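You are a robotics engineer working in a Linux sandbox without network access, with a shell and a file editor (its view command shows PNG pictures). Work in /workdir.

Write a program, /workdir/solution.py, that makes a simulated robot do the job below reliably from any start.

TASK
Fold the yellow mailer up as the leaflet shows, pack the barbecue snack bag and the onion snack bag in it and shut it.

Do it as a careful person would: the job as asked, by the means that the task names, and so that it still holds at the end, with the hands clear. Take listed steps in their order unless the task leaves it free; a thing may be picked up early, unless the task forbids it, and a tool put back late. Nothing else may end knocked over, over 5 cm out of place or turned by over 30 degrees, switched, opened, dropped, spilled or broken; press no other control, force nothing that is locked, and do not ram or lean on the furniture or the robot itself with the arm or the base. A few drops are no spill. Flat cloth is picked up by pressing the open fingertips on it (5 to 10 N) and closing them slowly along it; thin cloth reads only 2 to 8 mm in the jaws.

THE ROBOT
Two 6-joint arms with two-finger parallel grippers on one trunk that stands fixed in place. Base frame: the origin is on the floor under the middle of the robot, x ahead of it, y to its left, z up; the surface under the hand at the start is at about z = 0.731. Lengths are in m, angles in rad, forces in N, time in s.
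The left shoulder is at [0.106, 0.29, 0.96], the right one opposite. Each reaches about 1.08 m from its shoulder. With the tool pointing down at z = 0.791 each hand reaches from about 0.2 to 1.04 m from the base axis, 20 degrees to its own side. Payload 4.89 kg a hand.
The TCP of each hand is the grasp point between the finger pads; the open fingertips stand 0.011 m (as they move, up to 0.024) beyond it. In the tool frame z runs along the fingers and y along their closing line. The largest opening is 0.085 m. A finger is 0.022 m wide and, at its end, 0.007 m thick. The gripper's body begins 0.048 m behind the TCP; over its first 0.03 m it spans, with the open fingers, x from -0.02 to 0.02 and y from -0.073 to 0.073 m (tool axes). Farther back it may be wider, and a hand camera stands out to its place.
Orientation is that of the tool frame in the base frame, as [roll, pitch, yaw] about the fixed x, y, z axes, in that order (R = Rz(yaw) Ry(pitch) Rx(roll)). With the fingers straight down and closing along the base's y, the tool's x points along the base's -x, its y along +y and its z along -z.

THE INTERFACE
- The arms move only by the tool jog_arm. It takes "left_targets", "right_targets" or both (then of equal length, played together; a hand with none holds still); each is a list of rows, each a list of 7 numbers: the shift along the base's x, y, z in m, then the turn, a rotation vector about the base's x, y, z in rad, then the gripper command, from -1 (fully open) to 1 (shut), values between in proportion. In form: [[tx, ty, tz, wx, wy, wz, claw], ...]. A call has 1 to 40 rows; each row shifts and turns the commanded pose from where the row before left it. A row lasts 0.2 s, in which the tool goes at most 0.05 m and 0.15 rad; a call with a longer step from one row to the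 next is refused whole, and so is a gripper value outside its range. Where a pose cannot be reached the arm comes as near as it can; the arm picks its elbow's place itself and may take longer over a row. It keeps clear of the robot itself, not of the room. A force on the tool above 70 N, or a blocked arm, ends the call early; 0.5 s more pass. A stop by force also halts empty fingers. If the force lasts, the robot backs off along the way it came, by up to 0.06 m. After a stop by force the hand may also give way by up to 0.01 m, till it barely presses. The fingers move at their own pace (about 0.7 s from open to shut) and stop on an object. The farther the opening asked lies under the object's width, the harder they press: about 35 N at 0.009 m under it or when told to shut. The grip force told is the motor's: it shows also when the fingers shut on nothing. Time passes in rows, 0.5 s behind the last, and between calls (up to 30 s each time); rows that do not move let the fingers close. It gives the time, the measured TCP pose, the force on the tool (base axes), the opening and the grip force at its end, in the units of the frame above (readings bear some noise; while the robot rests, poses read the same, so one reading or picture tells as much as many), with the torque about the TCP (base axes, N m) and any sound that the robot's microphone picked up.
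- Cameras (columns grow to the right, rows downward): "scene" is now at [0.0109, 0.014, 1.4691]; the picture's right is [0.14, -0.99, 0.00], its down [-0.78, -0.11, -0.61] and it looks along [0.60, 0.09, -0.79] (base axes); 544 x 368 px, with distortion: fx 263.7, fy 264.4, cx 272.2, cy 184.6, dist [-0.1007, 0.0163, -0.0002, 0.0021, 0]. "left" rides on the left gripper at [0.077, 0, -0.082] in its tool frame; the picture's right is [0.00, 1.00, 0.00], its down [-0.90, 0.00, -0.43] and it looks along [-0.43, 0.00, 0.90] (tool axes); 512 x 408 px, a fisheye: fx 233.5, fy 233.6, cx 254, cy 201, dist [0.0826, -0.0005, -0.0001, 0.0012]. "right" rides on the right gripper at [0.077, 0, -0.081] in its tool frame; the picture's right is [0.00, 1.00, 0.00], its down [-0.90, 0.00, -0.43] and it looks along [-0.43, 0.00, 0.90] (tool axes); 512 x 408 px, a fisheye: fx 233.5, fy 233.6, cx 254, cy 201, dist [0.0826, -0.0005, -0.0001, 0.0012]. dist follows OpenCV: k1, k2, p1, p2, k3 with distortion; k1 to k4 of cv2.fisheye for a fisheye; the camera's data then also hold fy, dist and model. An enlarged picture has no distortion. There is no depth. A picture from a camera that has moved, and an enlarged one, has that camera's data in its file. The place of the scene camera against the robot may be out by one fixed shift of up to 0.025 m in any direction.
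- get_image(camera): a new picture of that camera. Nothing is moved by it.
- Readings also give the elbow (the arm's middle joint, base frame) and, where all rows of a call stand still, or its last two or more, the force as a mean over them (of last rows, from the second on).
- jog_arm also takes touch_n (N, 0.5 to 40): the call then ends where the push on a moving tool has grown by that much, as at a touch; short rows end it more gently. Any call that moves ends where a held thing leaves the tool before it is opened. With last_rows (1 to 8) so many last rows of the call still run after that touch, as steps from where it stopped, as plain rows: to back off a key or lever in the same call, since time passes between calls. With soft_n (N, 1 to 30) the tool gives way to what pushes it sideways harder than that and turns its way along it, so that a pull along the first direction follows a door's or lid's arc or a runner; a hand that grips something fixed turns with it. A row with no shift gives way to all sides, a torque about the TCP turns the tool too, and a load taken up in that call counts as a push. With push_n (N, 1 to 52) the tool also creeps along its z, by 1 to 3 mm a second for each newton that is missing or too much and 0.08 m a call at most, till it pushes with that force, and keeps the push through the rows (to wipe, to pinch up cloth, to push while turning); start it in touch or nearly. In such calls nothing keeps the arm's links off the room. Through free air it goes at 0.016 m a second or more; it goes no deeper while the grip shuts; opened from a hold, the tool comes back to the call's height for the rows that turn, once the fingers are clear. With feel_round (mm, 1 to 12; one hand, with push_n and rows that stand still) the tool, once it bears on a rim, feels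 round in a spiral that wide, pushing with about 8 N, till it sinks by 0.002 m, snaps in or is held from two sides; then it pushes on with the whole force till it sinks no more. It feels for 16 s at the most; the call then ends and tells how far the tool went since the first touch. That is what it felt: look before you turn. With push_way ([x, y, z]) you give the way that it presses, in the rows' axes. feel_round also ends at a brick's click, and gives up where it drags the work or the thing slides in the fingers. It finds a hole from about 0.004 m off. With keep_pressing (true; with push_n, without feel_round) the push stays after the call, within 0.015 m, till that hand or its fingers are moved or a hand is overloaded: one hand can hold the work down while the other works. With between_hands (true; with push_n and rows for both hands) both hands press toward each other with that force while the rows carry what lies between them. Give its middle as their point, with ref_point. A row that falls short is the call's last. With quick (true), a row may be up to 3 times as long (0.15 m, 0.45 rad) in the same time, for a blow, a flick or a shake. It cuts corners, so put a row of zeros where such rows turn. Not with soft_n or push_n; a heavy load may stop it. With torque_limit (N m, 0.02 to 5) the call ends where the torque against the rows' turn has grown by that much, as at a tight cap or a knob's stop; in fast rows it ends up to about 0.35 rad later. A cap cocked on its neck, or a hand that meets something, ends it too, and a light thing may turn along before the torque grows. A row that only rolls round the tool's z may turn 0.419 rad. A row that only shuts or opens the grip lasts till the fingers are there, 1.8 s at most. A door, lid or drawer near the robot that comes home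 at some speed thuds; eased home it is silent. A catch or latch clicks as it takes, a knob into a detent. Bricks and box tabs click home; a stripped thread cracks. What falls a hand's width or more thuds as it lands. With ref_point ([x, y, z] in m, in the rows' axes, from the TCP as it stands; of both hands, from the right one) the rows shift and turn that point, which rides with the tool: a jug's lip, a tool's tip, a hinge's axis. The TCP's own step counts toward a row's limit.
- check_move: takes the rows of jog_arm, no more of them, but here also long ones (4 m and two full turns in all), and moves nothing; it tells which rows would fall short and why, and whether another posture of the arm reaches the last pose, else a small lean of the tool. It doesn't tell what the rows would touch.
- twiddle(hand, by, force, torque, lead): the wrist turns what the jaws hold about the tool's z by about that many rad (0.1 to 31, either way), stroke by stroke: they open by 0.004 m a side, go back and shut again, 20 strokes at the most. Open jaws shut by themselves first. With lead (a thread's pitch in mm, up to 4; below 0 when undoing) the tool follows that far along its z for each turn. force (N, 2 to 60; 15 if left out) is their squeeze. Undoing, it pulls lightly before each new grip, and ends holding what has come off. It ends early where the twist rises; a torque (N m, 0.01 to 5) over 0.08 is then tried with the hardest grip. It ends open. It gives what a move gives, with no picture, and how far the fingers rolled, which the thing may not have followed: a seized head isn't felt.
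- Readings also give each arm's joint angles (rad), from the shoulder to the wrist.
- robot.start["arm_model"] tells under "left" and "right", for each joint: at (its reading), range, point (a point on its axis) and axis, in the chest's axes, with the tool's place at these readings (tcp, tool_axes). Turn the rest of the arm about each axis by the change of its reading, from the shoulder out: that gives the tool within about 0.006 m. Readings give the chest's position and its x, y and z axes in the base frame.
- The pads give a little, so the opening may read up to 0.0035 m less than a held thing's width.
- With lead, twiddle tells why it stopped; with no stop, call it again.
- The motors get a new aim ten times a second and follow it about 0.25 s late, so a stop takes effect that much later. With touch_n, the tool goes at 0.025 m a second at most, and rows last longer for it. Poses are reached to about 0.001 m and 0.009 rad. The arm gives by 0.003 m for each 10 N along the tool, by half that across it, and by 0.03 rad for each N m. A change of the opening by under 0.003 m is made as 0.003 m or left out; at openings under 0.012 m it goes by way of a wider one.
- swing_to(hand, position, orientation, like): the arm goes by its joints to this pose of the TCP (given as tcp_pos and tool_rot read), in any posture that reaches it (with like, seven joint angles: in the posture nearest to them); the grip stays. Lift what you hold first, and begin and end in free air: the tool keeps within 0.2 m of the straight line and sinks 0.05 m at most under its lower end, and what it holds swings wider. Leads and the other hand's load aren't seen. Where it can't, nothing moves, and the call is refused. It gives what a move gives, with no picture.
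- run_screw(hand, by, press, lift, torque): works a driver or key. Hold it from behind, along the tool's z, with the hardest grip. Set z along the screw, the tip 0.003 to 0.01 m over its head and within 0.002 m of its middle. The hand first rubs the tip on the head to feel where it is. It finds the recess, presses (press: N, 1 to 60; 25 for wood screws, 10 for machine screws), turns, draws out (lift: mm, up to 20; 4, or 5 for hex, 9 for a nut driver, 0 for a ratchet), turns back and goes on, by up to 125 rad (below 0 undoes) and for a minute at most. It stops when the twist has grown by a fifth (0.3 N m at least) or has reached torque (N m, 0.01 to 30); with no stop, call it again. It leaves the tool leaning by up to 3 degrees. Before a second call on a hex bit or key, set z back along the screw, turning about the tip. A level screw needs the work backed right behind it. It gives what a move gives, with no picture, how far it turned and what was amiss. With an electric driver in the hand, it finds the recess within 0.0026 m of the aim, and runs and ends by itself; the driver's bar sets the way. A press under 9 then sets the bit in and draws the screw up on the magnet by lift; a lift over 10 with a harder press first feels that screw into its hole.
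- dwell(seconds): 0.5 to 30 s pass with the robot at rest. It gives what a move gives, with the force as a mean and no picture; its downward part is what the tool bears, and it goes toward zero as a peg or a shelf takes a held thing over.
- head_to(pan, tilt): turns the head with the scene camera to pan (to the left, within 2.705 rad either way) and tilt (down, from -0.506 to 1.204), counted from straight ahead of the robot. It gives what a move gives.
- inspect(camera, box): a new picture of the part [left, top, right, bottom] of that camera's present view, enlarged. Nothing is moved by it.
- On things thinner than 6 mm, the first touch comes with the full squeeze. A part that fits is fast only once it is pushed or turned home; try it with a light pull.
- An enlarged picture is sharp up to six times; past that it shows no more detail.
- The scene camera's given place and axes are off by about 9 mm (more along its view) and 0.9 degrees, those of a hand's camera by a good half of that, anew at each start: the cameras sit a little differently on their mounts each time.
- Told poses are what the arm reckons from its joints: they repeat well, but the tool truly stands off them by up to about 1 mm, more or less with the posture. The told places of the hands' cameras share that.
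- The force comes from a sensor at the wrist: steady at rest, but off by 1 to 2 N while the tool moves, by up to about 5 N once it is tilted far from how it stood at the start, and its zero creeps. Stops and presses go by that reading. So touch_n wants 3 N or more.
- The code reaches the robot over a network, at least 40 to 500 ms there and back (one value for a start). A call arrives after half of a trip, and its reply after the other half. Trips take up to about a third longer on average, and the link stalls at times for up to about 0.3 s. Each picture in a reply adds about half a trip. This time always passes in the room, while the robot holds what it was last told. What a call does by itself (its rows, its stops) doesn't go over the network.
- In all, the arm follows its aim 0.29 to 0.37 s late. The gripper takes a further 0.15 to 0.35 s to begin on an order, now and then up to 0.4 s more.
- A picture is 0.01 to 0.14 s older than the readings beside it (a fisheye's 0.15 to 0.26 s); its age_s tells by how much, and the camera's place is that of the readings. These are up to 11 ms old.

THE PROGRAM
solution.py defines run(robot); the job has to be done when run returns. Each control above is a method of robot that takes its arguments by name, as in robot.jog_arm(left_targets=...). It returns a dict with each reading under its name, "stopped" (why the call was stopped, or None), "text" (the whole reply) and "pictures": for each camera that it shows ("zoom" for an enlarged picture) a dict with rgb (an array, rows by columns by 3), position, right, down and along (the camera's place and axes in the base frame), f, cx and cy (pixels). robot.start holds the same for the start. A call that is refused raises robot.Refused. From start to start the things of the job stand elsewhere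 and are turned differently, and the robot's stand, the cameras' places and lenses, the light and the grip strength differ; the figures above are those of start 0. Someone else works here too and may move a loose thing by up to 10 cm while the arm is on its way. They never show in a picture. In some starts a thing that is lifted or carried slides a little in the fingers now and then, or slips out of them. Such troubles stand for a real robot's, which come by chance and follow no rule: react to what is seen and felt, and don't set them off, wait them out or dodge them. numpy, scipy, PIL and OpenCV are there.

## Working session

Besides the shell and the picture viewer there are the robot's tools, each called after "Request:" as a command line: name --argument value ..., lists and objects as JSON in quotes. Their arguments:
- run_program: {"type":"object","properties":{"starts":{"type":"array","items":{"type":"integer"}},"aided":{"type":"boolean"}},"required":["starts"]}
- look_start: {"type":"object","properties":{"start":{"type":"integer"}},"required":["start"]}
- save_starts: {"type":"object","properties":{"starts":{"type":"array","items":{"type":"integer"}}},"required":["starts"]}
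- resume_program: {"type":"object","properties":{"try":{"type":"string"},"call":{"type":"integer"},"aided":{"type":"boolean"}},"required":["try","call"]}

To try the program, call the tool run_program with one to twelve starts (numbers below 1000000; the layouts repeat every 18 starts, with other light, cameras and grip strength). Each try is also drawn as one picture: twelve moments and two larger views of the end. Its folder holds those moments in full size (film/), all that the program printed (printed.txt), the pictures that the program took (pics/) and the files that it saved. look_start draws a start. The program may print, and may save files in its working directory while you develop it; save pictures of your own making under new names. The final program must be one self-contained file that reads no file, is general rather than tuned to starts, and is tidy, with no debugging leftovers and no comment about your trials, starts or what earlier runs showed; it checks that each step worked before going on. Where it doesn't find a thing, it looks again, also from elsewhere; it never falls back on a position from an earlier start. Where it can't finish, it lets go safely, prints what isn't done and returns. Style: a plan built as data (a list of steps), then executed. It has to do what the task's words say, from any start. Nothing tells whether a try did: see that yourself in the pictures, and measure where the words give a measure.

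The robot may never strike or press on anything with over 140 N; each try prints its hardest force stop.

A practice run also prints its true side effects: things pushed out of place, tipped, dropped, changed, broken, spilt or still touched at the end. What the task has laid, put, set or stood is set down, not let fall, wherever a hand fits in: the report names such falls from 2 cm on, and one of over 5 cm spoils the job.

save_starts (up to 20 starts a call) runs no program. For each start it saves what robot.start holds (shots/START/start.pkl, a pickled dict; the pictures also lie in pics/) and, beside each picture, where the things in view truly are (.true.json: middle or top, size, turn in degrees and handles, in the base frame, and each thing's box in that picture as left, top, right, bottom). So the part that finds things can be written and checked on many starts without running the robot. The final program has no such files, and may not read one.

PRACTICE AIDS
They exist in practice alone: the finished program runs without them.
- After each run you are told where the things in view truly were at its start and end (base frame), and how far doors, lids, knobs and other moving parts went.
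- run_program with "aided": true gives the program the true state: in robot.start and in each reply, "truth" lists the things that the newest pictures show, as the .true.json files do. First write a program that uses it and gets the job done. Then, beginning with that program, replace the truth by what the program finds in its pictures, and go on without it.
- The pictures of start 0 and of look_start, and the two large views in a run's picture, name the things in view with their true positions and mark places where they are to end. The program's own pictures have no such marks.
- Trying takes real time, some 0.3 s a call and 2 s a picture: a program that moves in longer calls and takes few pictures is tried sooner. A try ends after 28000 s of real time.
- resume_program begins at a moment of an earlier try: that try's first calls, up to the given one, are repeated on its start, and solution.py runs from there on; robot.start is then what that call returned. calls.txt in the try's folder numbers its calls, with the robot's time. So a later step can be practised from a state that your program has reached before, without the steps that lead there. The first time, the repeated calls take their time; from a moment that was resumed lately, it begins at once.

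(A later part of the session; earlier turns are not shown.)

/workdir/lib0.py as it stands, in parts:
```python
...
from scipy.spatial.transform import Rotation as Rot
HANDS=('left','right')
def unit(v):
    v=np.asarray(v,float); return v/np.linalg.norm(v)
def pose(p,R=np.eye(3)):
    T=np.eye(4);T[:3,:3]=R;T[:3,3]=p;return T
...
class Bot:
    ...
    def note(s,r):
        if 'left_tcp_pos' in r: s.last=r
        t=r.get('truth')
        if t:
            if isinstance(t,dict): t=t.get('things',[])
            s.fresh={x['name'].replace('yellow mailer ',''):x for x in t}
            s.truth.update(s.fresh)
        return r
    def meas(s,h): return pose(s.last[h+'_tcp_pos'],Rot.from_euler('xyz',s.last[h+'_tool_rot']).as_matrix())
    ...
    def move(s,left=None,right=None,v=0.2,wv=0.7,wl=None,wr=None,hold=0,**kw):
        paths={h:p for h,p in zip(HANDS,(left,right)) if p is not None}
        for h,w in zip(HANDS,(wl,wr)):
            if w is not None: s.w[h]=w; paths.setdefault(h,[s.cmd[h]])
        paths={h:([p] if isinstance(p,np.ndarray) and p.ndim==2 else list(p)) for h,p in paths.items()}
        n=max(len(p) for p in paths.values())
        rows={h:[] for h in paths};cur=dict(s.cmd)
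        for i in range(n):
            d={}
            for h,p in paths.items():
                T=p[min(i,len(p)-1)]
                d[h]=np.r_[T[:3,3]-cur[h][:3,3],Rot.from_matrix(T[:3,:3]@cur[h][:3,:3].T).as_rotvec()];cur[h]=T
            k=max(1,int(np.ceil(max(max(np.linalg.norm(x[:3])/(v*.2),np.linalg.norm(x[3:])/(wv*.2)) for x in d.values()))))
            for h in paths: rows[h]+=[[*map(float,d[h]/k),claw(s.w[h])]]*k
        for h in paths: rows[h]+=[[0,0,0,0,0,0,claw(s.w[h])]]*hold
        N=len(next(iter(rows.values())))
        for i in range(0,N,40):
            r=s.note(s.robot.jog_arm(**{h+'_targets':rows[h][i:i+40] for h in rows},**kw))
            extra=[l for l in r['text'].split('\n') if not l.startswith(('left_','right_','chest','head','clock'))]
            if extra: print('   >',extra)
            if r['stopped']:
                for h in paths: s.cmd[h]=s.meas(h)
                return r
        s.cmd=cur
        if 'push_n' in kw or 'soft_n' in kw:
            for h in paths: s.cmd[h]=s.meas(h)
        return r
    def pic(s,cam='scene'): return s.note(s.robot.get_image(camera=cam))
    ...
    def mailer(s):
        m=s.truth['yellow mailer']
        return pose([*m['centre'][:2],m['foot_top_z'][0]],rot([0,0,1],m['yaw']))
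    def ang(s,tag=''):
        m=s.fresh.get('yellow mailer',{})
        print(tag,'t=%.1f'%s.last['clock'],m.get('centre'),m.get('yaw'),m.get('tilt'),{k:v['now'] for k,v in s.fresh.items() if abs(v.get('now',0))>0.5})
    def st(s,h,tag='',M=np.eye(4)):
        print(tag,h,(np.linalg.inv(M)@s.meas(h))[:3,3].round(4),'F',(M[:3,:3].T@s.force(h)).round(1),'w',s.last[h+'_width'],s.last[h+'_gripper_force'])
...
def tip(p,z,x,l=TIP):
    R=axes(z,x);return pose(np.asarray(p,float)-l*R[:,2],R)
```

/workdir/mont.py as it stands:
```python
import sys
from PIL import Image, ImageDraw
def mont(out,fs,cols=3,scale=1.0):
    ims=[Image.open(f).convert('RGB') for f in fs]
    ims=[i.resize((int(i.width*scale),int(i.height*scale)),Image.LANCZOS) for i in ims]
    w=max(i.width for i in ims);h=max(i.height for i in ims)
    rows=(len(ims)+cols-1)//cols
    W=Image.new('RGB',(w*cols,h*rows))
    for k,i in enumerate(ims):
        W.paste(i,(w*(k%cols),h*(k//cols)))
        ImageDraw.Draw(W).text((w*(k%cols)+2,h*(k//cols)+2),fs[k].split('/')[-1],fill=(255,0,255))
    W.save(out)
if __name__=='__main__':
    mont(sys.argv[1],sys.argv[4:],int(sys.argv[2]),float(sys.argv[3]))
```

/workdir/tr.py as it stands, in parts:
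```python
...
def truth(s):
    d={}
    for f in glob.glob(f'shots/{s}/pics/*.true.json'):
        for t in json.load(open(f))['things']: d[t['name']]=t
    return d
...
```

View /workdir/pics/r.png

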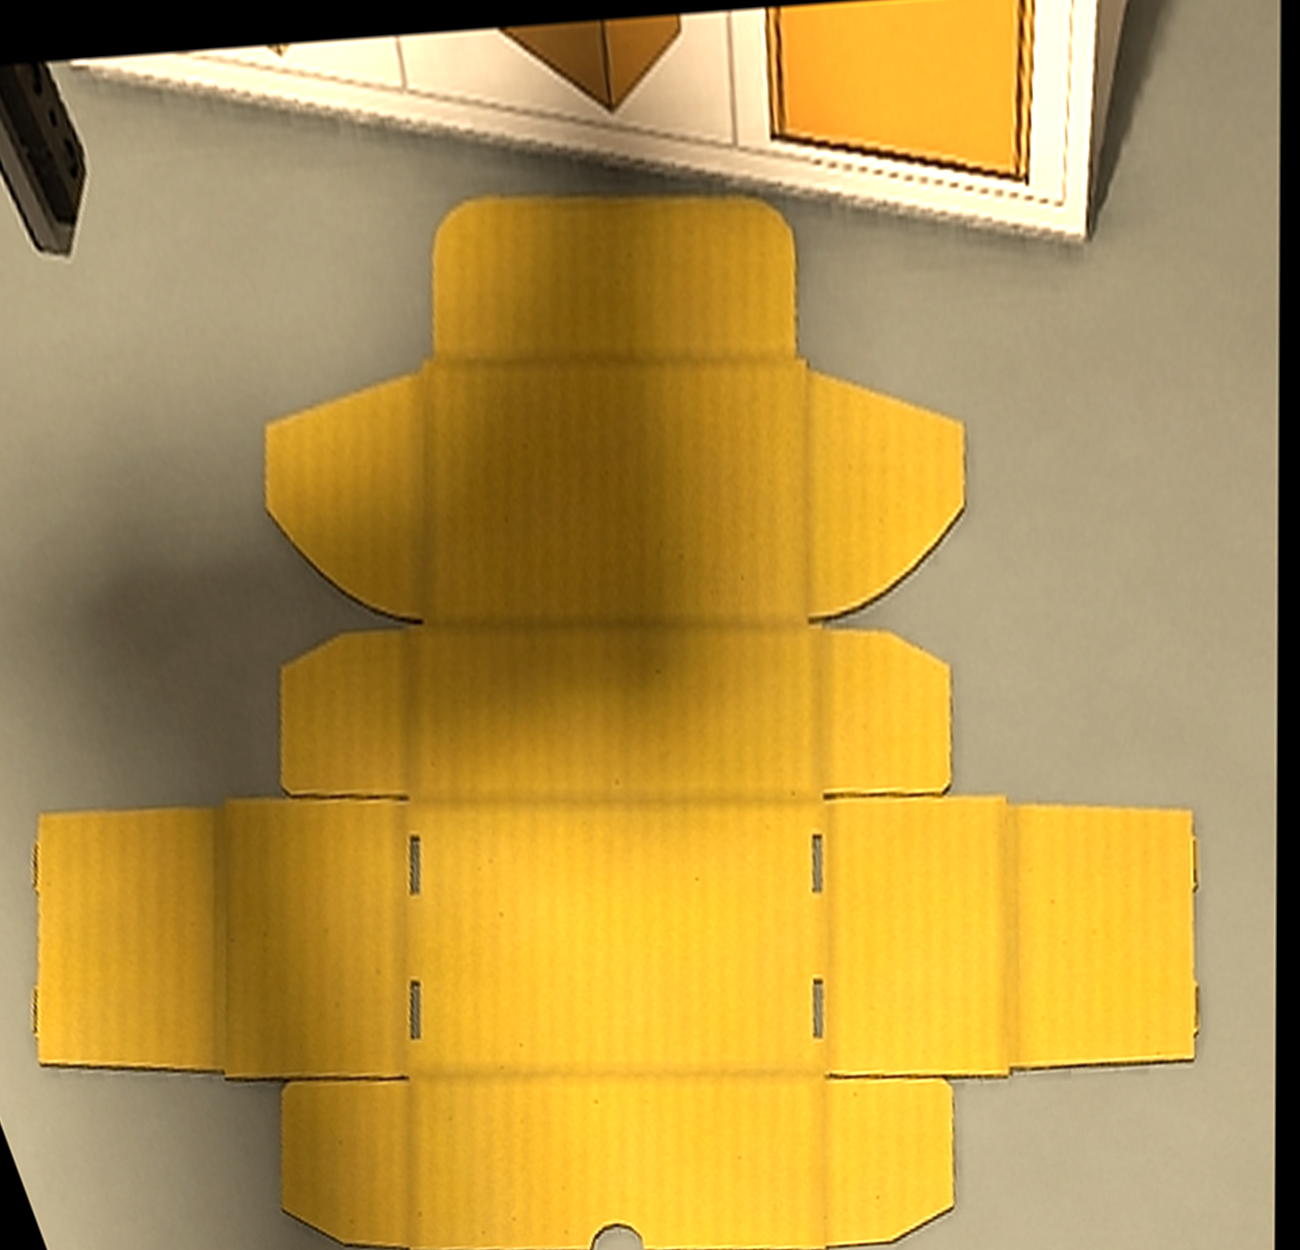

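```bash
cd /workdir; python3 - <<'E'
s=open('lib0.py').read()
s=s.replace("HANDS=('left','right')","""HANDS=('left','right')
import builtins
def print(*a):
    with open('log.txt','a') as f: builtins.print(*a,file=f)""")
s=s.replace("if not l.startswith(('left_','right_','chest','head','clock'))]","if not l.startswith(('left_','right_','chest','head','clock','left joints','right joints')) and 'changed by as much' not in l]")
s=s.replace("""            if r['stopped']:
                for h in paths: s.cmd[h]=s.meas(h)""","""            if r['stopped']:
                for h in paths: s.cmd[h]=s.meas(h)""")
open('lib0.py','w').write(s)
E
cat > e2.py <<'E'
def run(robot):
    b=Bot(robot);M=b.mailer()
    zl=[0.5,-0.2,-0.85]
    L=lambda p:M@tip(p,zl,[0,1,0]) if 0 else M@tip(p,[0.5,0,-0.866],[-1,0,0])
    Rr=lambda p:M@tip(p,[0,0,-1],[0,-1,0])
    b.move(left=L([-0.06,0.03,0.05]),right=Rr([0.05,-0.148,0.02]),wl=0,wr=0)
    b.move(left=L([-0.06,0.03,0.012]))
    b.move(left=L([-0.06,0.03,-0.01]),touch_n=4,v=0.01)
    b.move(left=pose([0,0,-0.005])@b.cmd['left']);b.st('left','pin',M)
    b.move(right=Rr([0.05,-0.148,-0.01]),touch_n=3,v=0.01);b.st('right','table',M)
    b.pic('right');b.ang();print(list(b.fresh))
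    d=lambda v:pose(M[:3,:3]@np.array(v,float))
    b.move(right=d([0,0.02,0])@b.cmd['right'],touch_n=3,v=0.005);b.st('right','edge',M);b.ang()
    T0=b.cmd['right']
    for a in (0,4,10,20,30):
        t=np.radians(a)
        b.move(right=d([0,0.0008+0.072*(1-np.cos(t)),0.072*np.sin(t)])@T0,v=0.03);b.st('right',a,M);b.ang()
    b.pic('right')
    for a in (45,60):
        t=np.radians(a)
        b.move(right=d([0,0.072*(1-np.cos(t)),0.04])@T0,v=0.03);b.st('right',a,M);b.ang()
        b.move(right=d([0,-0.005,0.04])@T0,v=0.05);b.st('right','off',M);b.ang()
    Q=lambda p:M@tip(p,[-0.2,0.8,-0.6],[0,0,1])
    b.move(right=Q([0.04,-0.14,0.03]))
    b.pic();b.ang();print(list(b.fresh))
    b.pic('right')
    for a in (75,90,105,120,135):
        arc=[Q([0.04,-0.056-0.055*np.cos(t),0.055*np.sin(t)]) for t in np.radians(np.linspace(35,a-8,6))]
        b.move(right=arc,v=0.06,hold=2);b.st('right',a,M);b.ang()
        b.move(right=arc[::-1],v=0.08,hold=2);b.st('right','off',M);b.ang()
    b.note(robot.dwell(seconds=10));b.ang()
    b.pic();b.ang()
E
cat lib0.py e2.py > solution.py
```

```text
(no output)
```

Request:
run_program --starts '[17]' --aided true

```text
start 17: the program ran to its end; ended at 75 s after 32 calls; force stops 0; side effects: none; picture: runs/004_start17/film.png
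truly, at the start (base frame, m): yellow mailer middle [0.522, 0.227, 0.722], turned -92.0 degrees; barbecue snack bag middle [0.494, -0.138, 0.788], turned -59.0 degrees; yellow mailer inside top [0.526, 0.227, 0.723], turned -92.0 degrees; onion snack bag middle [0.551, -0.105, 0.788], turned -59.0 degrees; bag spout middle [0.722, -0.312, 0.754], turned -86.0 degrees; yellow mailer left back ear middle [0.616, 0.333, 0.722], turned to 0.0 degrees (shut 90.0, open 0.0); wooden bag holder middle [0.522, -0.122, 0.745], turned -59.0 degrees; yellow mailer left lid wing middle [0.709, 0.326, 0.722], turned to 0.0 degrees (shut 90.0, open 0.0); yellow mailer left outer wall middle [0.526, 0.349, 0.722], turned to -0.0 degrees (shut 90.0, open 0.0); yellow mailer left wall top middle [0.527, 0.388, 0.722], turned to 0.0 degrees (shut 90.0, open 0.0); yellow mailer left inner wall middle [0.529, 0.425, 0.722], turned to 0.0 degrees (shut 90.0, open 0.0); yellow mailer back wall middle [0.614, 0.224, 0.722], turned to -0.0 degrees (shut 90.0, open 0.0); spacer sleeve middle [0.782, -0.378, 0.788], turned -86.0 degrees; yellow mailer lid middle [0.705, 0.221, 0.722], turned to -0.0 degrees (shut 90.0, open 0.0); yellow mailer left front ear middle [0.435, 0.339, 0.722], turned to -0.0 degrees (shut 90.0, open 0.0); yellow mailer tuck flap middle [0.792, 0.218, 0.722], turned to -0.0 degrees (shut 90.0, open 0.0)
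truly, at the end (base frame, m): yellow mailer middle [0.523, 0.228, 0.722], turned -92.0 degrees; barbecue snack bag middle [0.494, -0.138, 0.788], turned -59.0 degrees; yellow mailer inside top [0.527, 0.227, 0.723], turned -92.0 degrees; onion snack bag middle [0.551, -0.105, 0.788], turned -59.0 degrees; yellow mailer left outer wall middle [0.527, 0.35, 0.722], turned to -0.0 degrees (shut 90.0, open 0.0); yellow mailer front wall middle [0.432, 0.23, 0.722], turned to -0.0 degrees (shut 90.0, open 0.0); yellow mailer left back ear middle [0.617, 0.333, 0.722], turned to 0.0 degrees (shut 90.0, open 0.0); yellow mailer right front ear middle [0.43, 0.122, 0.722], turned to 0.0 degrees (shut 90.0, open 0.0); yellow mailer left wall top middle [0.528, 0.388, 0.722], turned to -0.0 degrees (shut 90.0, open 0.0); yellow mailer back wall middle [0.616, 0.225, 0.722], turned to -0.0 degrees (shut 90.0, open 0.0); yellow mailer left front ear middle [0.436, 0.338, 0.722], turned to 0.0 degrees (shut 90.0, open 0.0); yellow mailer left inner wall middle [0.529, 0.426, 0.722], turned to 0.0 degrees (shut 90.0, open 0.0); yellow mailer right outer wall middle [0.52, 0.106, 0.722], turned to 0.0 degrees (shut 90.0, open 0.0); yellow mailer left lid wing middle [0.71, 0.327, 0.722], turned to 0.0 degrees (shut 90.0, open 0.0); yellow mailer right wall top middle [0.519, 0.067, 0.722], turned to -0.0 degrees (shut 90.0, open 0.0); yellow mailer lid middle [0.706, 0.222, 0.722], turned to -0.0 degrees (shut 90.0, open 0.0)
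truly, parts that move: yellow mailer left back ear turns from 90 (shut) to 0 (open) degrees: 0 at the start, 0 to 0 on the way, 0 at the end; yellow mailer left lid wing turns from 90 (shut) to 0 (open) degrees: 0 at the start, 0 to 0 on the way, 0 at the end; yellow mailer left outer wall turns from 90 (shut) to 0 (open) degrees: -0 at the start, -0 to -0 on the way, -0 at the end; yellow mailer left wall top turns from 90 (shut) to 0 (open) degrees: 0 at the start, 0 to 0 on the way, -0 at the end; yellow mailer left inner wall turns from 90 (shut) to 0 (open) degrees: 0 at the start, 0 to 0 on the way, 0 at the end; yellow mailer back wall turns from 90 (shut) to 0 (open) degrees: -0 at the start, -0 to -0 on the way, -0 at the end; yellow mailer lid turns from 90 (shut) to 0 (open) degrees: -0 at the start, -0 to -0 on the way, -0 at the end; yellow mailer left front ear turns from 90 (shut) to 0 (open) degrees: -0 at the start, -0 to -0 on the way, 0 at the end
```

```bash
cd /workdir; d=$(ls -d runs/* | tail -1); cat $d/log.txt; python3 mont.py pics/m.png 3 1 $(ls $d/pics/*.png | grep -v 000_)
```

```text
pin left [-0.073   0.0293  0.0275] F [ 1.  -2.7 14.3] w 0.0 20.9
table right [ 0.0504 -0.1476  0.023 ] F [ 0.3 -0.3  0.5] w 0.0 24.8
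 t=11.3 [0.522, 0.228, 0.722] -92.0 0 {}
['yellow mailer', 'barbecue snack bag', 'inside', 'onion snack bag', 'left outer wall', 'left back ear', 'front wall', 'right front ear', 'left wall top', 'back wall', 'left front ear', 'left inner wall', 'left lid wing', 'right outer wall', 'lid', 'right wall top']
edge right [ 0.0502 -0.1383  0.023 ] F [ 0.2 -0.7 -0.5] w 0.0 24.6
 t=14.9 [0.523, 0.228, 0.722] -92.0 0 {}
0 right [ 0.0501 -0.1376  0.023 ] F [ 0.2 -1.1 -0.4] w 0.0 24.8
 t=16.0 [0.523, 0.228, 0.722] -92.0 0 {}
4 right [ 0.0501 -0.1375  0.028 ] F [ 0.3 -0.2  0. ] w 0.0 25.0
 t=17.1 [0.523, 0.228, 0.722] -92.0 0 {}
10 right [ 0.0498 -0.1364  0.0349] F [-0.   0.1 -0.8] w 0.0 24.5
 t=18.5 [0.523, 0.228, 0.722] -92.0 0 {}
20 right [ 0.0497 -0.133   0.0473] F [ 0.3 -0.5 -0.7] w 0.0 25.0
 t=20.0 [0.523, 0.228, 0.722] -92.0 0 {}
30 right [ 0.0499 -0.1281  0.0586] F [ 0.4  0.  -0.7] w 0.0 25.4
 t=21.6 [0.523, 0.228, 0.722] -92.0 0 {}
45 right [ 0.0503 -0.1178  0.0622] F [-0.4 -0.4  0.2] w 0.0 24.6
 t=23.4 [0.523, 0.228, 0.722] -92.0 0 {}
off right [ 0.05   -0.1437  0.0626] F [ 0.4  0.3 -0.4] w 0.0 25.0
 t=24.9 [0.523, 0.228, 0.722] -92.0 0 {}
60 right [ 0.05   -0.1024  0.0627] F [ 0.3 -0.5 -0.1] w 0.0 25.0
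 t=27.3 [0.523, 0.228, 0.722] -92.0 0 {}
off right [ 0.0498 -0.1433  0.0627] F [ 0.5 -0.4  0.6] w 0.0 24.7
 t=29.2 [0.523, 0.228, 0.722] -92.0 0 {}
   > ['right hand out of reach, approached as far as the arm can: row 17 (row 17: joint 6 at its end (1 is at the shoulder); short by 0.001 m and 0.14 rad)']
 t=33.6 [0.523, 0.228, 0.722] -92.0 0 {}
['yellow mailer', 'barbecue snack bag', 'inside', 'onion snack bag', 'left outer wall', 'left back ear', 'front wall', 'left wall top', 'back wall', 'right front ear', 'left front ear', 'left inner wall', 'left lid wing', 'lid', 'right outer wall', 'right back ear']
75 right [ 0.0453 -0.0921  0.0689] F [-1.5 -1.3 -1.1] w 0.0 24.5
 t=37.5 [0.523, 0.228, 0.722] -92.0 0 {}
off right [ 0.0456 -0.116   0.0499] F [-1.8 -0.8 -0.7] w 0.0 24.6
 t=40.1 [0.523, 0.228, 0.722] -92.0 0 {}
90 right [ 0.0456 -0.0783  0.073 ] F [-1.3 -0.9 -1.1] w 0.0 25.0
 t=42.6 [0.523, 0.228, 0.722] -92.0 0 {}
off right [ 0.0452 -0.116   0.05  ] F [-1.3 -0.3 -0.3] w 0.0 24.5
 t=45.2 [0.523, 0.228, 0.722] -92.0 0 {}
105 right [ 0.0455 -0.0644  0.0728] F [-1.9 -0.7 -1. ] w 0.0 24.5
 t=47.7 [0.523, 0.228, 0.722] -92.0 0 {}
off right [ 0.0453 -0.1158  0.0502] F [-1.8 -0.8 -0.7] w 0.0 24.5
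 t=50.2 [0.523, 0.228, 0.722] -92.0 0 {}
120 right [ 0.0455 -0.0498  0.07  ] F [-1.5 -1.5 -0.7] w 0.0 25.0
 t=53.8 [0.523, 0.228, 0.722] -92.0 0 {}
off right [ 0.0454 -0.1155  0.0496] F [-1.6 -1.2 -0.8] w 0.0 25.1
 t=56.3 [0.523, 0.228, 0.722] -92.0 0 {}
135 right [ 0.0457 -0.0373  0.0625] F [-1.4 -0.7 -1.2] w 0.0 24.6
 t=59.9 [0.523, 0.228, 0.722] -92.0 0 {}
off right [ 0.0454 -0.1158  0.0497] F [-2.2 -0.4 -0.7] w 0.0 24.9
 t=63.4 [0.523, 0.228, 0.722] -92.0 0 {}
 t=74.2 [0.523, 0.228, 0.722] -92.0 0 {}
 t=74.2 [0.523, 0.228, 0.722] -92.0 0 {}
```

```bash
cd /workdir; head -9 runs/004_start17/calls.txt; cat > e3.py <<'E'
def run(robot):
    b=Bot(robot);M=b.mailer()
    d=lambda v:pose(M[:3,:3]@np.array(v,float))
    T0=b.cmd['right']
    for k in (1,2,3):
        b.move(right=d([0,0.001*k,0])@T0,hold=3);b.st('right',k,M);b.st('left',k,M);b.ang()
    for a in (2,5,10,20,30):
        t=np.radians(a)
        b.move(right=d([0,0.003+0.072*(1-np.cos(t)),0.072*np.sin(t)])@T0,v=0.03,hold=3);b.st('right',a,M);b.ang()
    b.pic('right')
    if b.truth['front wall']['now']<3:return
    for a in (45,60):
        t=np.radians(a)
        b.move(right=d([0,0.072*(1-np.cos(t)),0.035])@T0,v=0.03,hold=3);b.st('right',a,M);b.ang()
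        b.move(right=d([0,-0.01,0.035])@T0,v=0.05,hold=3);b.st('right','off',M);b.ang()
    Q=lambda p:M@tip(p,[-0.3,0.75,-0.6],[0,0,-1])
    Q=lambda p:M@tip(p,[-0.3,0.75,-0.6],[1,0,0])
    b.move(right=Q([0.04,-0.14,0.03]))
    b.pic();b.ang();print(list(b.fresh))
    b.pic('right')
    for a in (75,90,105,120,135):
        arc=[Q([0.04,-0.056-0.055*np.cos(t),0.055*np.sin(t)]) for t in np.radians(np.linspace(25,a-5,6))]
        b.move(right=arc,v=0.06,hold=3);b.st('right',a,M);b.ang()
        b.move(right=arc[::-1],v=0.08,hold=3);b.st('right','off',M);b.ang()
    b.note(robot.dwell(seconds=10));b.ang()
    b.pic();b.ang()
E
cat lib0.py e3.py > solution.py
```

```text
1 3.6 s jog_arm
2 4.8 s jog_arm
3 6.7 s jog_arm
4 7.8 s jog_arm
5 11.3 s jog_arm
6 11.6 s get_image
7 14.9 s jog_arm
8 16.0 s jog_arm
9 17.1 s jog_arm
```

Request:
resume_program --try "004_start17" --call 7 --aided true

```text
start 17: the program ran to its end; ended at 30 s after 9 calls; force stops 0; side effects: none; picture: runs/005_start17/film.png
truly, at the start (base frame, m): yellow mailer middle [0.522, 0.227, 0.722], turned -92.0 degrees; barbecue snack bag middle [0.494, -0.138, 0.788], turned -59.0 degrees; yellow mailer inside top [0.526, 0.227, 0.723], turned -92.0 degrees; onion snack bag middle [0.551, -0.105, 0.788], turned -59.0 degrees; bag spout middle [0.722, -0.312, 0.754], turned -86.0 degrees; yellow mailer left back ear middle [0.616, 0.333, 0.722], turned to 0.0 degrees (shut 90.0, open 0.0); wooden bag holder middle [0.522, -0.122, 0.745], turned -59.0 degrees; yellow mailer left lid wing middle [0.709, 0.326, 0.722], turned to 0.0 degrees (shut 90.0, open 0.0); yellow mailer left outer wall middle [0.526, 0.349, 0.722], turned to -0.0 degrees (shut 90.0, open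 0.0); yellow mailer left wall top middle [0.527, 0.388, 0.722], turned to 0.0 degrees (shut 90.0, open 0.0); yellow mailer left inner wall middle [0.529, 0.425, 0.722], turned to 0.0 degrees (shut 90.0, open 0.0); yellow mailer back wall middle [0.614, 0.224, 0.722], turned to -0.0 degrees (shut 90.0, open 0.0); spacer sleeve middle [0.782, -0.378, 0.788], turned -86.0 degrees; yellow mailer lid middle [0.705, 0.221, 0.722], turned to -0.0 degrees (shut 90.0, open 0.0); yellow mailer left front ear middle [0.435, 0.339, 0.722], turned to -0.0 degrees (shut 90.0, open 0.0); yellow mailer tuck flap middle [0.792, 0.218, 0.722], turned to -0.0 degrees (shut 90.0, open 0.0)
truly, at the end (base frame, m): yellow mailer middle [0.525, 0.228, 0.722], turned -92.0 degrees; barbecue snack bag middle [0.494, -0.138, 0.788], turned -59.0 degrees; yellow mailer inside top [0.529, 0.228, 0.723], turned -92.0 degrees; onion snack bag middle [0.551, -0.105, 0.788], turned -59.0 degrees; yellow mailer left outer wall middle [0.529, 0.35, 0.722], turned to -0.0 degrees (shut 90.0, open 0.0); yellow mailer left back ear middle [0.619, 0.334, 0.722], turned to 0.0 degrees (shut 90.0, open 0.0); yellow mailer front wall middle [0.434, 0.23, 0.722], turned to -0.0 degrees (shut 90.0, open 0.0); yellow mailer right front ear middle [0.432, 0.122, 0.722], turned to 0.0 degrees (shut 90.0, open 0.0); yellow mailer left wall top middle [0.53, 0.388, 0.722], turned to 0.0 degrees (shut 90.0, open 0.0); yellow mailer back wall middle [0.617, 0.225, 0.722], turned to -0.0 degrees (shut 90.0, open 0.0); yellow mailer left front ear middle [0.438, 0.338, 0.722], turned to 0.0 degrees (shut 90.0, open 0.0); yellow mailer left inner wall middle [0.531, 0.426, 0.722], turned to 0.0 degrees (shut 90.0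, open 0.0); yellow mailer right outer wall middle [0.522, 0.106, 0.722], turned to -0.0 degrees (shut 90.0, open 0.0); yellow mailer left lid wing middle [0.711, 0.328, 0.722], turned to 0.0 degrees (shut 90.0, open 0.0); yellow mailer lid middle [0.708, 0.223, 0.722], turned to 0.0 degrees (shut 90.0, open 0.0); yellow mailer right wall top middle [0.521, 0.067, 0.722], turned to 0.0 degrees (shut 90.0, open 0.0)
truly, parts that move: yellow mailer left back ear turns from 90 (shut) to 0 (open) degrees: 0 at the start, 0 to 0 on the way, 0 at the end; yellow mailer left lid wing turns from 90 (shut) to 0 (open) degrees: 0 at the start, 0 to 0 on the way, 0 at the end; yellow mailer left outer wall turns from 90 (shut) to 0 (open) degrees: -0 at the start, -0 to -0 on the way, -0 at the end; yellow mailer left wall top turns from 90 (shut) to 0 (open) degrees: 0 at the start, 0 to 0 on the way, 0 at the end; yellow mailer left inner wall turns from 90 (shut) to 0 (open) degrees: 0 at the start, 0 to 0 on the way, 0 at the end; yellow mailer back wall turns from 90 (shut) to 0 (open) degrees: -0 at the start, -0 to -0 on the way, -0 at the end; yellow mailer lid turns from 90 (shut) to 0 (open) degrees: -0 at the start, -0 to -0 on the way, 0 at the end; yellow mailer left front ear turns from 90 (shut) to 0 (open) degrees: -0 at the start, -0 to -0 on the way, 0 at the end
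```

```bash
cd /workdir; d=$(ls -d runs/* | tail -1); cat $d/log.txt; python3 mont.py pics/m.png 3 1 $(ls $d/pics/*.png | grep -v 000_)
```

```text
1 right [ 0.0509 -0.1386  0.023 ] F [ 0.6 -0.4 -0.2] w 0.0 24.7
1 left [-0.0719  0.0288  0.028 ] F [ 0.5 -0.4  0.7] w 0.0 21.4
 t=16.6 [0.523, 0.228, 0.722] -92.0 0 {}
2 right [ 0.0509 -0.1375  0.023 ] F [ 0.7 -0.6 -0.6] w 0.0 24.5
2 left [-0.0719  0.0288  0.028 ] F [ 0.3 -0.3  0.8] w 0.0 25.2
 t=18.4 [0.524, 0.228, 0.722] -92.0 0 {}
3 right [ 0.0511 -0.1366  0.0231] F [ 0.6 -0.6 -0.1] w 0.0 24.9
3 left [-0.0719  0.0288  0.0279] F [ 0.4 -0.6  1. ] w 0.0 24.9
 t=20.1 [0.525, 0.228, 0.722] -92.0 0 {}
2 right [ 0.0507 -0.1365  0.0251] F [ 1.  -0.1 -0.1] w 0.0 24.8
 t=21.8 [0.525, 0.228, 0.722] -92.0 0 {}
5 right [ 0.0508 -0.1367  0.029 ] F [ 0.3 -0.4 -0.1] w 0.0 24.5
 t=23.6 [0.525, 0.228, 0.722] -92.0 0 {}
10 right [ 0.0508 -0.1356  0.0357] F [ 0.5 -0.4 -0.4] w 0.0 25.1
 t=25.5 [0.525, 0.228, 0.722] -92.0 0 {}
20 right [ 0.0505 -0.133   0.0473] F [ 0.4  0.  -0.4] w 0.0 24.6
 t=27.7 [0.525, 0.228, 0.722] -92.0 0 {}
30 right [ 0.0508 -0.1268  0.0586] F [ 0.5 -0.5 -0.1] w 0.0 24.8
 t=29.8 [0.525, 0.228, 0.722] -92.0 0 {}
```

```bash
cd /workdir; sed -i "s/^    T0=b.cmd\['right'\]/    T0=b.cmd['right'];b.move(left=pose([0,0,-0.006])@b.cmd['left'])/; s/for k in (1,2,3)/for k in (1,2)/; s/0,0.003+0.072/0,0.002+0.072/" e3.py; cat lib0.py e3.py > solution.py
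```

```text
(no output)
```

Request:
resume_program --try "004_start17" --call 7 --aided true

```text
start 17: the program ran to its end; ended at 30 s after 9 calls; force stops 0; side effects: order is still touched; picture: runs/006_start17/film.png
truly, at the start (base frame, m): yellow mailer middle [0.522, 0.227, 0.722], turned -92.0 degrees; barbecue snack bag middle [0.494, -0.138, 0.788], turned -59.0 degrees; yellow mailer inside top [0.526, 0.227, 0.723], turned -92.0 degrees; onion snack bag middle [0.551, -0.105, 0.788], turned -59.0 degrees; bag spout middle [0.722, -0.312, 0.754], turned -86.0 degrees; yellow mailer left back ear middle [0.616, 0.333, 0.722], turned to 0.0 degrees (shut 90.0, open 0.0); wooden bag holder middle [0.522, -0.122, 0.745], turned -59.0 degrees; yellow mailer left lid wing middle [0.709, 0.326, 0.722], turned to 0.0 degrees (shut 90.0, open 0.0); yellow mailer left outer wall middle [0.526, 0.349, 0.722], turned to -0.0 degrees (shut 90.0, open 0.0); yellow mailer left wall top middle [0.527, 0.388, 0.722], turned to 0.0 degrees (shut 90.0, open 0.0); yellow mailer left inner wall middle [0.529, 0.425, 0.722], turned to 0.0 degrees (shut 90.0, open 0.0); yellow mailer back wall middle [0.614, 0.224, 0.722], turned to -0.0 degrees (shut 90.0, open 0.0); spacer sleeve middle [0.782, -0.378, 0.788], turned -86.0 degrees; yellow mailer lid middle [0.705, 0.221, 0.722], turned to -0.0 degrees (shut 90.0, open 0.0); yellow mailer left front ear middle [0.435, 0.339, 0.722], turned to -0.0 degrees (shut 90.0, open 0.0); yellow mailer tuck flap middle [0.792, 0.218, 0.722], turned to -0.0 degrees (shut 90.0, open 0.0)
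truly, at the end (base frame, m): yellow mailer middle [0.524, 0.228, 0.722], turned -91.0 degrees; barbecue snack bag middle [0.494, -0.138, 0.788], turned -59.0 degrees; yellow mailer inside top [0.528, 0.227, 0.723], turned -91.0 degrees; onion snack bag middle [0.551, -0.105, 0.788], turned -59.0 degrees; yellow mailer left outer wall middle [0.527, 0.35, 0.722], turned to 0.0 degrees (shut 90.0, open 0.0); yellow mailer left back ear middle [0.617, 0.334, 0.722], turned to 0.0 degrees (shut 90.0, open 0.0); yellow mailer front wall middle [0.432, 0.23, 0.723], turned to 1.2 degrees (shut 90.0, open 0.0); yellow mailer right front ear middle [0.431, 0.121, 0.723], turned to 0.0 degrees (shut 90.0, open 0.0); yellow mailer left wall top middle [0.528, 0.388, 0.722], turned to -0.0 degrees (shut 90.0, open 0.0); yellow mailer back wall middle [0.616, 0.225, 0.722], turned to 0.0 degrees (shut 90.0, open 0.0); yellow mailer left front ear middle [0.436, 0.338, 0.723], turned to 0.0 degrees (shut 90.0, open 0.0); yellow mailer left inner wall middle [0.529, 0.426, 0.722], turned to -0.0 degrees (shut 90.0, open 0.0); yellow mailer right outer wall middle [0.521, 0.106, 0.722], turned to -0.0 degrees (shut 90.0, open 0.0); yellow mailer left lid wing middle [0.71, 0.328, 0.722], turned to 0.0 degrees (shut 90.0, open 0.0); yellow mailer lid middle [0.707, 0.223, 0.722], turned to -0.0 degrees (shut 90.0, open 0.0); yellow mailer right wall top middle [0.52, 0.067, 0.722], turned to 0.0 degrees (shut 90.0, open 0.0)
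truly, parts that move: yellow mailer left back ear turns from 90 (shut) to 0 (open) degrees: 0 at the start, 0 to 0 on the way, 0 at the end; yellow mailer left lid wing turns from 90 (shut) to 0 (open) degrees: 0 at the start, 0 to 0 on the way, 0 at the end; yellow mailer left outer wall turns from 90 (shut) to 0 (open) degrees: -0 at the start, -0 to -0 on the way, 0 at the end; yellow mailer left wall top turns from 90 (shut) to 0 (open) degrees: 0 at the start, 0 to 0 on the way, -0 at the end; yellow mailer left inner wall turns from 90 (shut) to 0 (open) degrees: 0 at the start, 0 to 0 on the way, -0 at the end; yellow mailer back wall turns from 90 (shut) to 0 (open) degrees: -0 at the start, -0 to -0 on the way, 0 at the end; yellow mailer lid turns from 90 (shut) to 0 (open) degrees: -0 at the start, -0 to -0 on the way, -0 at the end; yellow mailer left front ear turns from 90 (shut) to 0 (open) degrees: -0 at the start, -0 to -0 on the way, 0 at the end
```

```bash
cd /workdir; d=$(ls -d runs/* | tail -1); cat $d/log.txt; python3 mont.py pics/m.png 3 1 $(ls $d/pics/*.png | grep -v 000_)
```

```text
1 right [ 0.0511 -0.139   0.0232] F [ 0.5 -0.2 -0.3] w 0.0 24.9
1 left [-0.072   0.0288  0.0274] F [ 1.6 -3.6 16.9] w 0.0 20.3
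 t=17.7 [0.523, 0.228, 0.722] -92.0 0 {}
2 right [ 0.0514 -0.1381  0.0232] F [ 0.7 -2.8 -0.4] w 0.0 20.7
2 left [-0.0721  0.0289  0.0274] F [ 1.7 -3.5 17. ] w 0.0 20.9
 t=19.5 [0.524, 0.228, 0.722] -92.0 0 {}
2 right [ 0.0515 -0.1378  0.025 ] F [ 0.1 -2.5 -0.3] w 0.0 21.6
 t=21.2 [0.524, 0.228, 0.722] -91.0 0 {'front wall': 1.5}
5 right [ 0.0511 -0.1382  0.0293] F [ 0.9 -0.3 -0.1] w 0.0 24.4
 t=23.0 [0.524, 0.228, 0.722] -91.0 0 {'front wall': 1.2}
10 right [ 0.0514 -0.1367  0.0355] F [-0.2 -0.3 -0.3] w 0.0 24.8
 t=24.9 [0.524, 0.228, 0.722] -91.0 0 {'front wall': 1.2}
20 right [ 0.0515 -0.1338  0.0474] F [ 0.3 -0.1  0. ] w 0.0 25.2
 t=27.1 [0.524, 0.228, 0.722] -91.0 0 {'front wall': 1.2}
30 right [ 0.0511 -0.1283  0.0588] F [ 0.4  0.3 -1. ] w 0.0 25.1
 t=29.2 [0.524, 0.228, 0.722] -91.0 0 {'front wall': 1.2}
```

```bash
cd /workdir; cat > e2.py <<'E'
def run(robot):
    b=Bot(robot);M=b.mailer()
    L=lambda p:M@tip(p,[0,0,-1],[0,-1,0],0.011)
    Rr=lambda p:M@tip(p,[0,0,-1],[0,-1,0])
    d=lambda v:pose(M[:3,:3]@np.array(v,float))
    b.move(left=L([-0.01,0.04,0.05]),right=Rr([0.03,-0.148,0.02]),wl=0.085,wr=0)
    b.move(left=L([-0.01,0.04,0.01]),right=Rr([0.03,-0.148,0.006]))
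    b.move(left=L([-0.01,0.04,-0.01]),touch_n=4,v=0.01);b.st('left','touch',M)
    b.move(right=Rr([0.03,-0.148,-0.01]),touch_n=3,v=0.01);b.st('right','table',M)
    b.move(left=pose([0,0,-0.008])@b.cmd['left']);b.st('left','pin',M)
    b.pic('right');b.ang();print(list(b.fresh))
    T0=d([0,0.009,0])@b.cmd['right']
    for k in (0,1,2,3):
        b.move(right=d([0,0.001*k,0])@T0,hold=3);b.st('right',k,M)
    for a in (2,5,10,20,30):
        t=np.radians(a)
        b.move(right=d([0,0.003+0.072*(1-np.cos(t)),0.072*np.sin(t)])@T0,v=0.03,hold=3);b.st('right',a,M);b.ang()
    b.pic('right')
    if b.truth['front wall']['now']<3:return
    for a in (45,60):
        t=np.radians(a)
        b.move(right=d([0,0.072*(1-np.cos(t)),0.02])@T0,v=0.03,hold=3);b.st('right',a,M);b.ang()
        b.move(right=d([0,-0.01,0.02])@T0,v=0.05,hold=3);b.ang('off')
    Q=lambda p:M@tip(p,[-0.3,0.75,-0.6],[1,0,0])
    b.move(right=Q([0.04,-0.14,0.03]))
    for a in (75,90,105,120,135):
        arc=[Q([0.04,-0.056-0.055*np.cos(t),0.055*np.sin(t)]) for t in np.radians(np.linspace(20,a-5,6))]
        b.move(right=arc,v=0.06,hold=3);b.st('right',a,M);b.ang()
        b.move(right=arc[::-1],v=0.08,hold=3);b.st('right','off',M);b.ang()
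    b.note(robot.dwell(seconds=10));b.ang()
    b.pic();b.ang()
E
cat lib0.py e2.py > solution.py
```

```text
(no output)
```

Request:
run_program --starts '[17]' --aided true

```text
start 17: the program ran to its end; ended at 25 s after 16 calls; force stops 0; side effects: none; picture: runs/007_start17/film.png
truly, at the start (base frame, m): yellow mailer middle [0.522, 0.227, 0.722], turned -92.0 degrees; barbecue snack bag middle [0.494, -0.138, 0.788], turned -59.0 degrees; yellow mailer inside top [0.526, 0.227, 0.723], turned -92.0 degrees; onion snack bag middle [0.551, -0.105, 0.788], turned -59.0 degrees; bag spout middle [0.722, -0.312, 0.754], turned -86.0 degrees; yellow mailer left back ear middle [0.616, 0.333, 0.722], turned to 0.0 degrees (shut 90.0, open 0.0); wooden bag holder middle [0.522, -0.122, 0.745], turned -59.0 degrees; yellow mailer left lid wing middle [0.709, 0.326, 0.722], turned to 0.0 degrees (shut 90.0, open 0.0); yellow mailer left outer wall middle [0.526, 0.349, 0.722], turned to -0.0 degrees (shut 90.0, open 0.0); yellow mailer left wall top middle [0.527, 0.388, 0.722], turned to 0.0 degrees (shut 90.0, open 0.0); yellow mailer left inner wall middle [0.529, 0.425, 0.722], turned to 0.0 degrees (shut 90.0, open 0.0); yellow mailer back wall middle [0.614, 0.224, 0.722], turned to -0.0 degrees (shut 90.0, open 0.0); spacer sleeve middle [0.782, -0.378, 0.788], turned -86.0 degrees; yellow mailer lid middle [0.705, 0.221, 0.722], turned to -0.0 degrees (shut 90.0, open 0.0); yellow mailer left front ear middle [0.435, 0.339, 0.722], turned to -0.0 degrees (shut 90.0, open 0.0); yellow mailer tuck flap middle [0.792, 0.218, 0.722], turned to -0.0 degrees (shut 90.0, open 0.0)
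truly, at the end (base frame, m): yellow mailer middle [0.522, 0.227, 0.722], turned -92.0 degrees; barbecue snack bag middle [0.494, -0.138, 0.788], turned -59.0 degrees; yellow mailer inside top [0.526, 0.227, 0.723], turned -92.0 degrees; onion snack bag middle [0.551, -0.105, 0.788], turned -59.0 degrees; yellow mailer front wall middle [0.431, 0.23, 0.722], turned to 0.0 degrees (shut 90.0, open 0.0); yellow mailer back wall middle [0.614, 0.224, 0.722], turned to -0.0 degrees (shut 90.0, open 0.0); yellow mailer right front ear middle [0.428, 0.122, 0.722], turned to -0.0 degrees (shut 90.0, open 0.0); yellow mailer left back ear middle [0.616, 0.333, 0.722], turned to 0.0 degrees (shut 90.0, open 0.0); yellow mailer left outer wall middle [0.526, 0.349, 0.722], turned to -0.0 degrees (shut 90.0, open 0.0); yellow mailer right back ear middle [0.609, 0.116, 0.722], turned to 0.0 degrees (shut 90.0, open 0.0); yellow mailer right outer wall middle [0.518, 0.105, 0.722], turned to -0.0 degrees (shut 90.0, open 0.0); yellow mailer lid middle [0.705, 0.221, 0.722], turned to -0.0 degrees (shut 90.0, open 0.0); yellow mailer left front ear middle [0.435, 0.339, 0.722], turned to -0.0 degrees (shut 90.0, open 0.0); yellow mailer left wall top middle [0.527, 0.388, 0.722], turned to 0.0 degrees (shut 90.0, open 0.0); yellow mailer left lid wing middle [0.709, 0.326, 0.722], turned to 0.0 degrees (shut 90.0, open 0.0); yellow mailer right wall top middle [0.517, 0.067, 0.722], turned to 0.0 degrees (shut 90.0, open 0.0)
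truly, parts that move: yellow mailer left back ear turns from 90 (shut) to 0 (open) degrees: 0 at the start, 0 to 0 on the way, 0 at the end; yellow mailer left lid wing turns from 90 (shut) to 0 (open) degrees: 0 at the start, 0 to 0 on the way, 0 at the end; yellow mailer left outer wall turns from 90 (shut) to 0 (open) degrees: -0 at the start, -0 to -0 on the way, -0 at the end; yellow mailer left wall top turns from 90 (shut) to 0 (open) degrees: 0 at the start, 0 to 0 on the way, 0 at the end; yellow mailer left inner wall turns from 90 (shut) to 0 (open) degrees: 0 at the start, 0 to 0 on the way, 0 at the end; yellow mailer back wall turns from 90 (shut) to 0 (open) degrees: -0 at the start, -0 to -0 on the way, -0 at the end; yellow mailer lid turns from 90 (shut) to 0 (open) degrees: -0 at the start, -0 to -0 on the way, -0 at the end; yellow mailer left front ear turns from 90 (shut) to 0 (open) degrees: -0 at the start, -0 to -0 on the way, -0 at the end
```

```bash
cd /workdir; d=$(ls -d runs/* | tail -1); cat $d/log.txt; python3 mont.py pics/m.png 3 1 $(ls $d/pics/*.png | grep -v 000_)
```

```text
   > ['left hand out of reach, approached as far as the arm can: row 14 (row 14: the arm would meet the other arm; short by 0.005 m and 0.0 rad)']
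   > ['left hand out of reach, approached as far as the arm can: row 1 (row 1: the arm would meet the other arm; short by 0.04 m and 0.0 rad)']
touch left [-0.0119  0.0411  0.0521] F [-0.2  0.4  0.5] w 0.0851 0.2
table right [ 0.0309 -0.1486  0.023 ] F [0.8 0.  0.7] w 0.0 24.6
pin left [-0.012   0.0408  0.0442] F [0.5 0.1 0.7] w 0.0851 0.1
 t=11.2 [0.522, 0.227, 0.722] -92.0 0 {}
['yellow mailer', 'barbecue snack bag', 'inside', 'onion snack bag', 'back wall', 'front wall', 'right front ear', 'left back ear', 'left outer wall', 'right back ear', 'right outer wall', 'lid', 'left front ear', 'left wall top', 'left lid wing', 'right wall top']
   > ['right hand out of reach, approached as far as the arm can: row 1 (row 1: the arm would meet the other arm; short by 0.009 m and 0.0 rad)']
0 right [ 0.0308 -0.1486  0.023 ] F [ 0.6 -0.1  0.3] w 0.0 25.4
1 right [ 0.0308 -0.1476  0.0231] F [0.7 0.3 0.1] w 0.0 24.7
2 right [ 0.0308 -0.1476  0.0231] F [ 0.7 -0.1  0.2] w 0.0 24.9
3 right [ 0.0308 -0.1476  0.0231] F [0.5 0.3 0.3] w 0.0 25.0
2 right [ 0.0308 -0.1476  0.0231] F [ 0.7 -0.2  0.5] w 0.0 25.0
 t=19.8 [0.522, 0.227, 0.722] -92.0 0 {}
   > ['right hand out of reach, approached as far as the arm can: row 1 (row 1: the arm would meet the other arm; short by 0.004 m and 0.0 rad)']
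5 right [ 0.0308 -0.1476  0.0231] F [0.6 0.  0.2] w 0.0 24.7
 t=20.9 [0.522, 0.227, 0.722] -92.0 0 {}
   > ['right hand out of reach, approached as far as the arm can: row 1 (row 1: the arm would meet the other arm; short by 0.003 m and 0.0 rad)']
10 right [ 0.0308 -0.1476  0.0231] F [ 0.8 -0.3  0.5] w 0.0 24.7
 t=22.1 [0.522, 0.227, 0.722] -92.0 0 {}
   > ['right hand out of reach, approached as far as the arm can: row 1 (row 1: the arm would meet the other arm; short by 0.004 m and 0.0 rad)']
20 right [ 0.0308 -0.1476  0.0231] F [0.4 0.  0.2] w 0.0 24.9
 t=23.2 [0.522, 0.227, 0.722] -92.0 0 {}
   > ['right hand out of reach, approached as far as the arm can: row 1 (row 1: the arm would meet the other arm; short by 0.004 m and 0.0 rad)']
30 right [ 0.0308 -0.1476  0.0231] F [0.6 0.1 0.5] w 0.0 24.2
 t=24.4 [0.522, 0.227, 0.722] -92.0 0 {}
```

```bash
cd /workdir; sed -i 's/L=lambda p:M@tip(p,\[0,0,-1\],\[0,-1,0\],0.011)/L=lambda p:M@tip(np.add(p,[-0.02,-0.04,0.006]),[0.57,0,-0.82],[-1,0,0],0.011)/; s/Rr(\[0.03,/Rr([-0.025,/g' e2.py; cat lib0.py e2.py > solution.py
```

```text
(no output)
```

Request:
run_program --starts '[17]' --aided true

```text
start 17: the program ran to its end; ended at 28 s after 16 calls; force stops 0; side effects: order is still touched; picture: runs/008_start17/film.png
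truly, at the start (base frame, m): yellow mailer middle [0.522, 0.227, 0.722], turned -92.0 degrees; barbecue snack bag middle [0.494, -0.138, 0.788], turned -59.0 degrees; yellow mailer inside top [0.526, 0.227, 0.723], turned -92.0 degrees; onion snack bag middle [0.551, -0.105, 0.788], turned -59.0 degrees; bag spout middle [0.722, -0.312, 0.754], turned -86.0 degrees; yellow mailer left back ear middle [0.616, 0.333, 0.722], turned to 0.0 degrees (shut 90.0, open 0.0); wooden bag holder middle [0.522, -0.122, 0.745], turned -59.0 degrees; yellow mailer left lid wing middle [0.709, 0.326, 0.722], turned to 0.0 degrees (shut 90.0, open 0.0); yellow mailer left outer wall middle [0.526, 0.349, 0.722], turned to -0.0 degrees (shut 90.0, open 0.0); yellow mailer left wall top middle [0.527, 0.388, 0.722], turned to 0.0 degrees (shut 90.0, open 0.0); yellow mailer left inner wall middle [0.529, 0.425, 0.722], turned to 0.0 degrees (shut 90.0, open 0.0); yellow mailer back wall middle [0.614, 0.224, 0.722], turned to -0.0 degrees (shut 90.0, open 0.0); spacer sleeve middle [0.782, -0.378, 0.788], turned -86.0 degrees; yellow mailer lid middle [0.705, 0.221, 0.722], turned to -0.0 degrees (shut 90.0, open 0.0); yellow mailer left front ear middle [0.435, 0.339, 0.722], turned to -0.0 degrees (shut 90.0, open 0.0); yellow mailer tuck flap middle [0.792, 0.218, 0.722], turned to -0.0 degrees (shut 90.0, open 0.0)
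truly, at the end (base frame, m): yellow mailer middle [0.523, 0.228, 0.722], turned -92.0 degrees; barbecue snack bag middle [0.494, -0.138, 0.788], turned -59.0 degrees; yellow mailer inside top [0.527, 0.228, 0.723], turned -92.0 degrees; onion snack bag middle [0.551, -0.105, 0.788], turned -59.0 degrees; yellow mailer front wall middle [0.431, 0.231, 0.722], turned to 0.0 degrees (shut 90.0, open 0.0); yellow mailer left outer wall middle [0.527, 0.35, 0.722], turned to 0.0 degrees (shut 90.0, open 0.0); yellow mailer back wall middle [0.615, 0.225, 0.722], turned to 0.0 degrees (shut 90.0, open 0.0); yellow mailer left front ear middle [0.436, 0.339, 0.722], turned to 0.0 degrees (shut 90.0, open 0.0); yellow mailer left back ear middle [0.617, 0.333, 0.722], turned to 0.0 degrees (shut 90.0, open 0.0); yellow mailer left wall top middle [0.528, 0.388, 0.722], turned to -0.0 degrees (shut 90.0, open 0.0); yellow mailer right front ear middle [0.429, 0.122, 0.722], turned to 0.0 degrees (shut 90.0, open 0.0); yellow mailer right outer wall middle [0.519, 0.106, 0.722], turned to 0.0 degrees (shut 90.0, open 0.0); yellow mailer left inner wall middle [0.529, 0.426, 0.722], turned to -0.0 degrees (shut 90.0, open 0.0); yellow mailer right back ear middle [0.61, 0.116, 0.722], turned to 0.0 degrees (shut 90.0, open 0.0); yellow mailer lid middle [0.706, 0.222, 0.722], turned to -0.0 degrees (shut 90.0, open 0.0); yellow mailer left lid wing middle [0.709, 0.326, 0.722], turned to 0.0 degrees (shut 90.0, open 0.0)
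truly, parts that move: yellow mailer left back ear turns from 90 (shut) to 0 (open) degrees: 0 at the start, 0 to 0 on the way, 0 at the end; yellow mailer left lid wing turns from 90 (shut) to 0 (open) degrees: 0 at the start, 0 to 0 on the way, 0 at the end; yellow mailer left outer wall turns from 90 (shut) to 0 (open) degrees: -0 at the start, -0 to -0 on the way, 0 at the end; yellow mailer left wall top turns from 90 (shut) to 0 (open) degrees: 0 at the start, 0 to 0 on the way, -0 at the end; yellow mailer left inner wall turns from 90 (shut) to 0 (open) degrees: 0 at the start, 0 to 0 on the way, -0 at the end; yellow mailer back wall turns from 90 (shut) to 0 (open) degrees: -0 at the start, -0 to -0 on the way, 0 at the end; yellow mailer lid turns from 90 (shut) to 0 (open) degrees: -0 at the start, -0 to -0 on the way, -0 at the end; yellow mailer left front ear turns from 90 (shut) to 0 (open) degrees: -0 at the start, -0 to -0 on the way, 0 at the end
```

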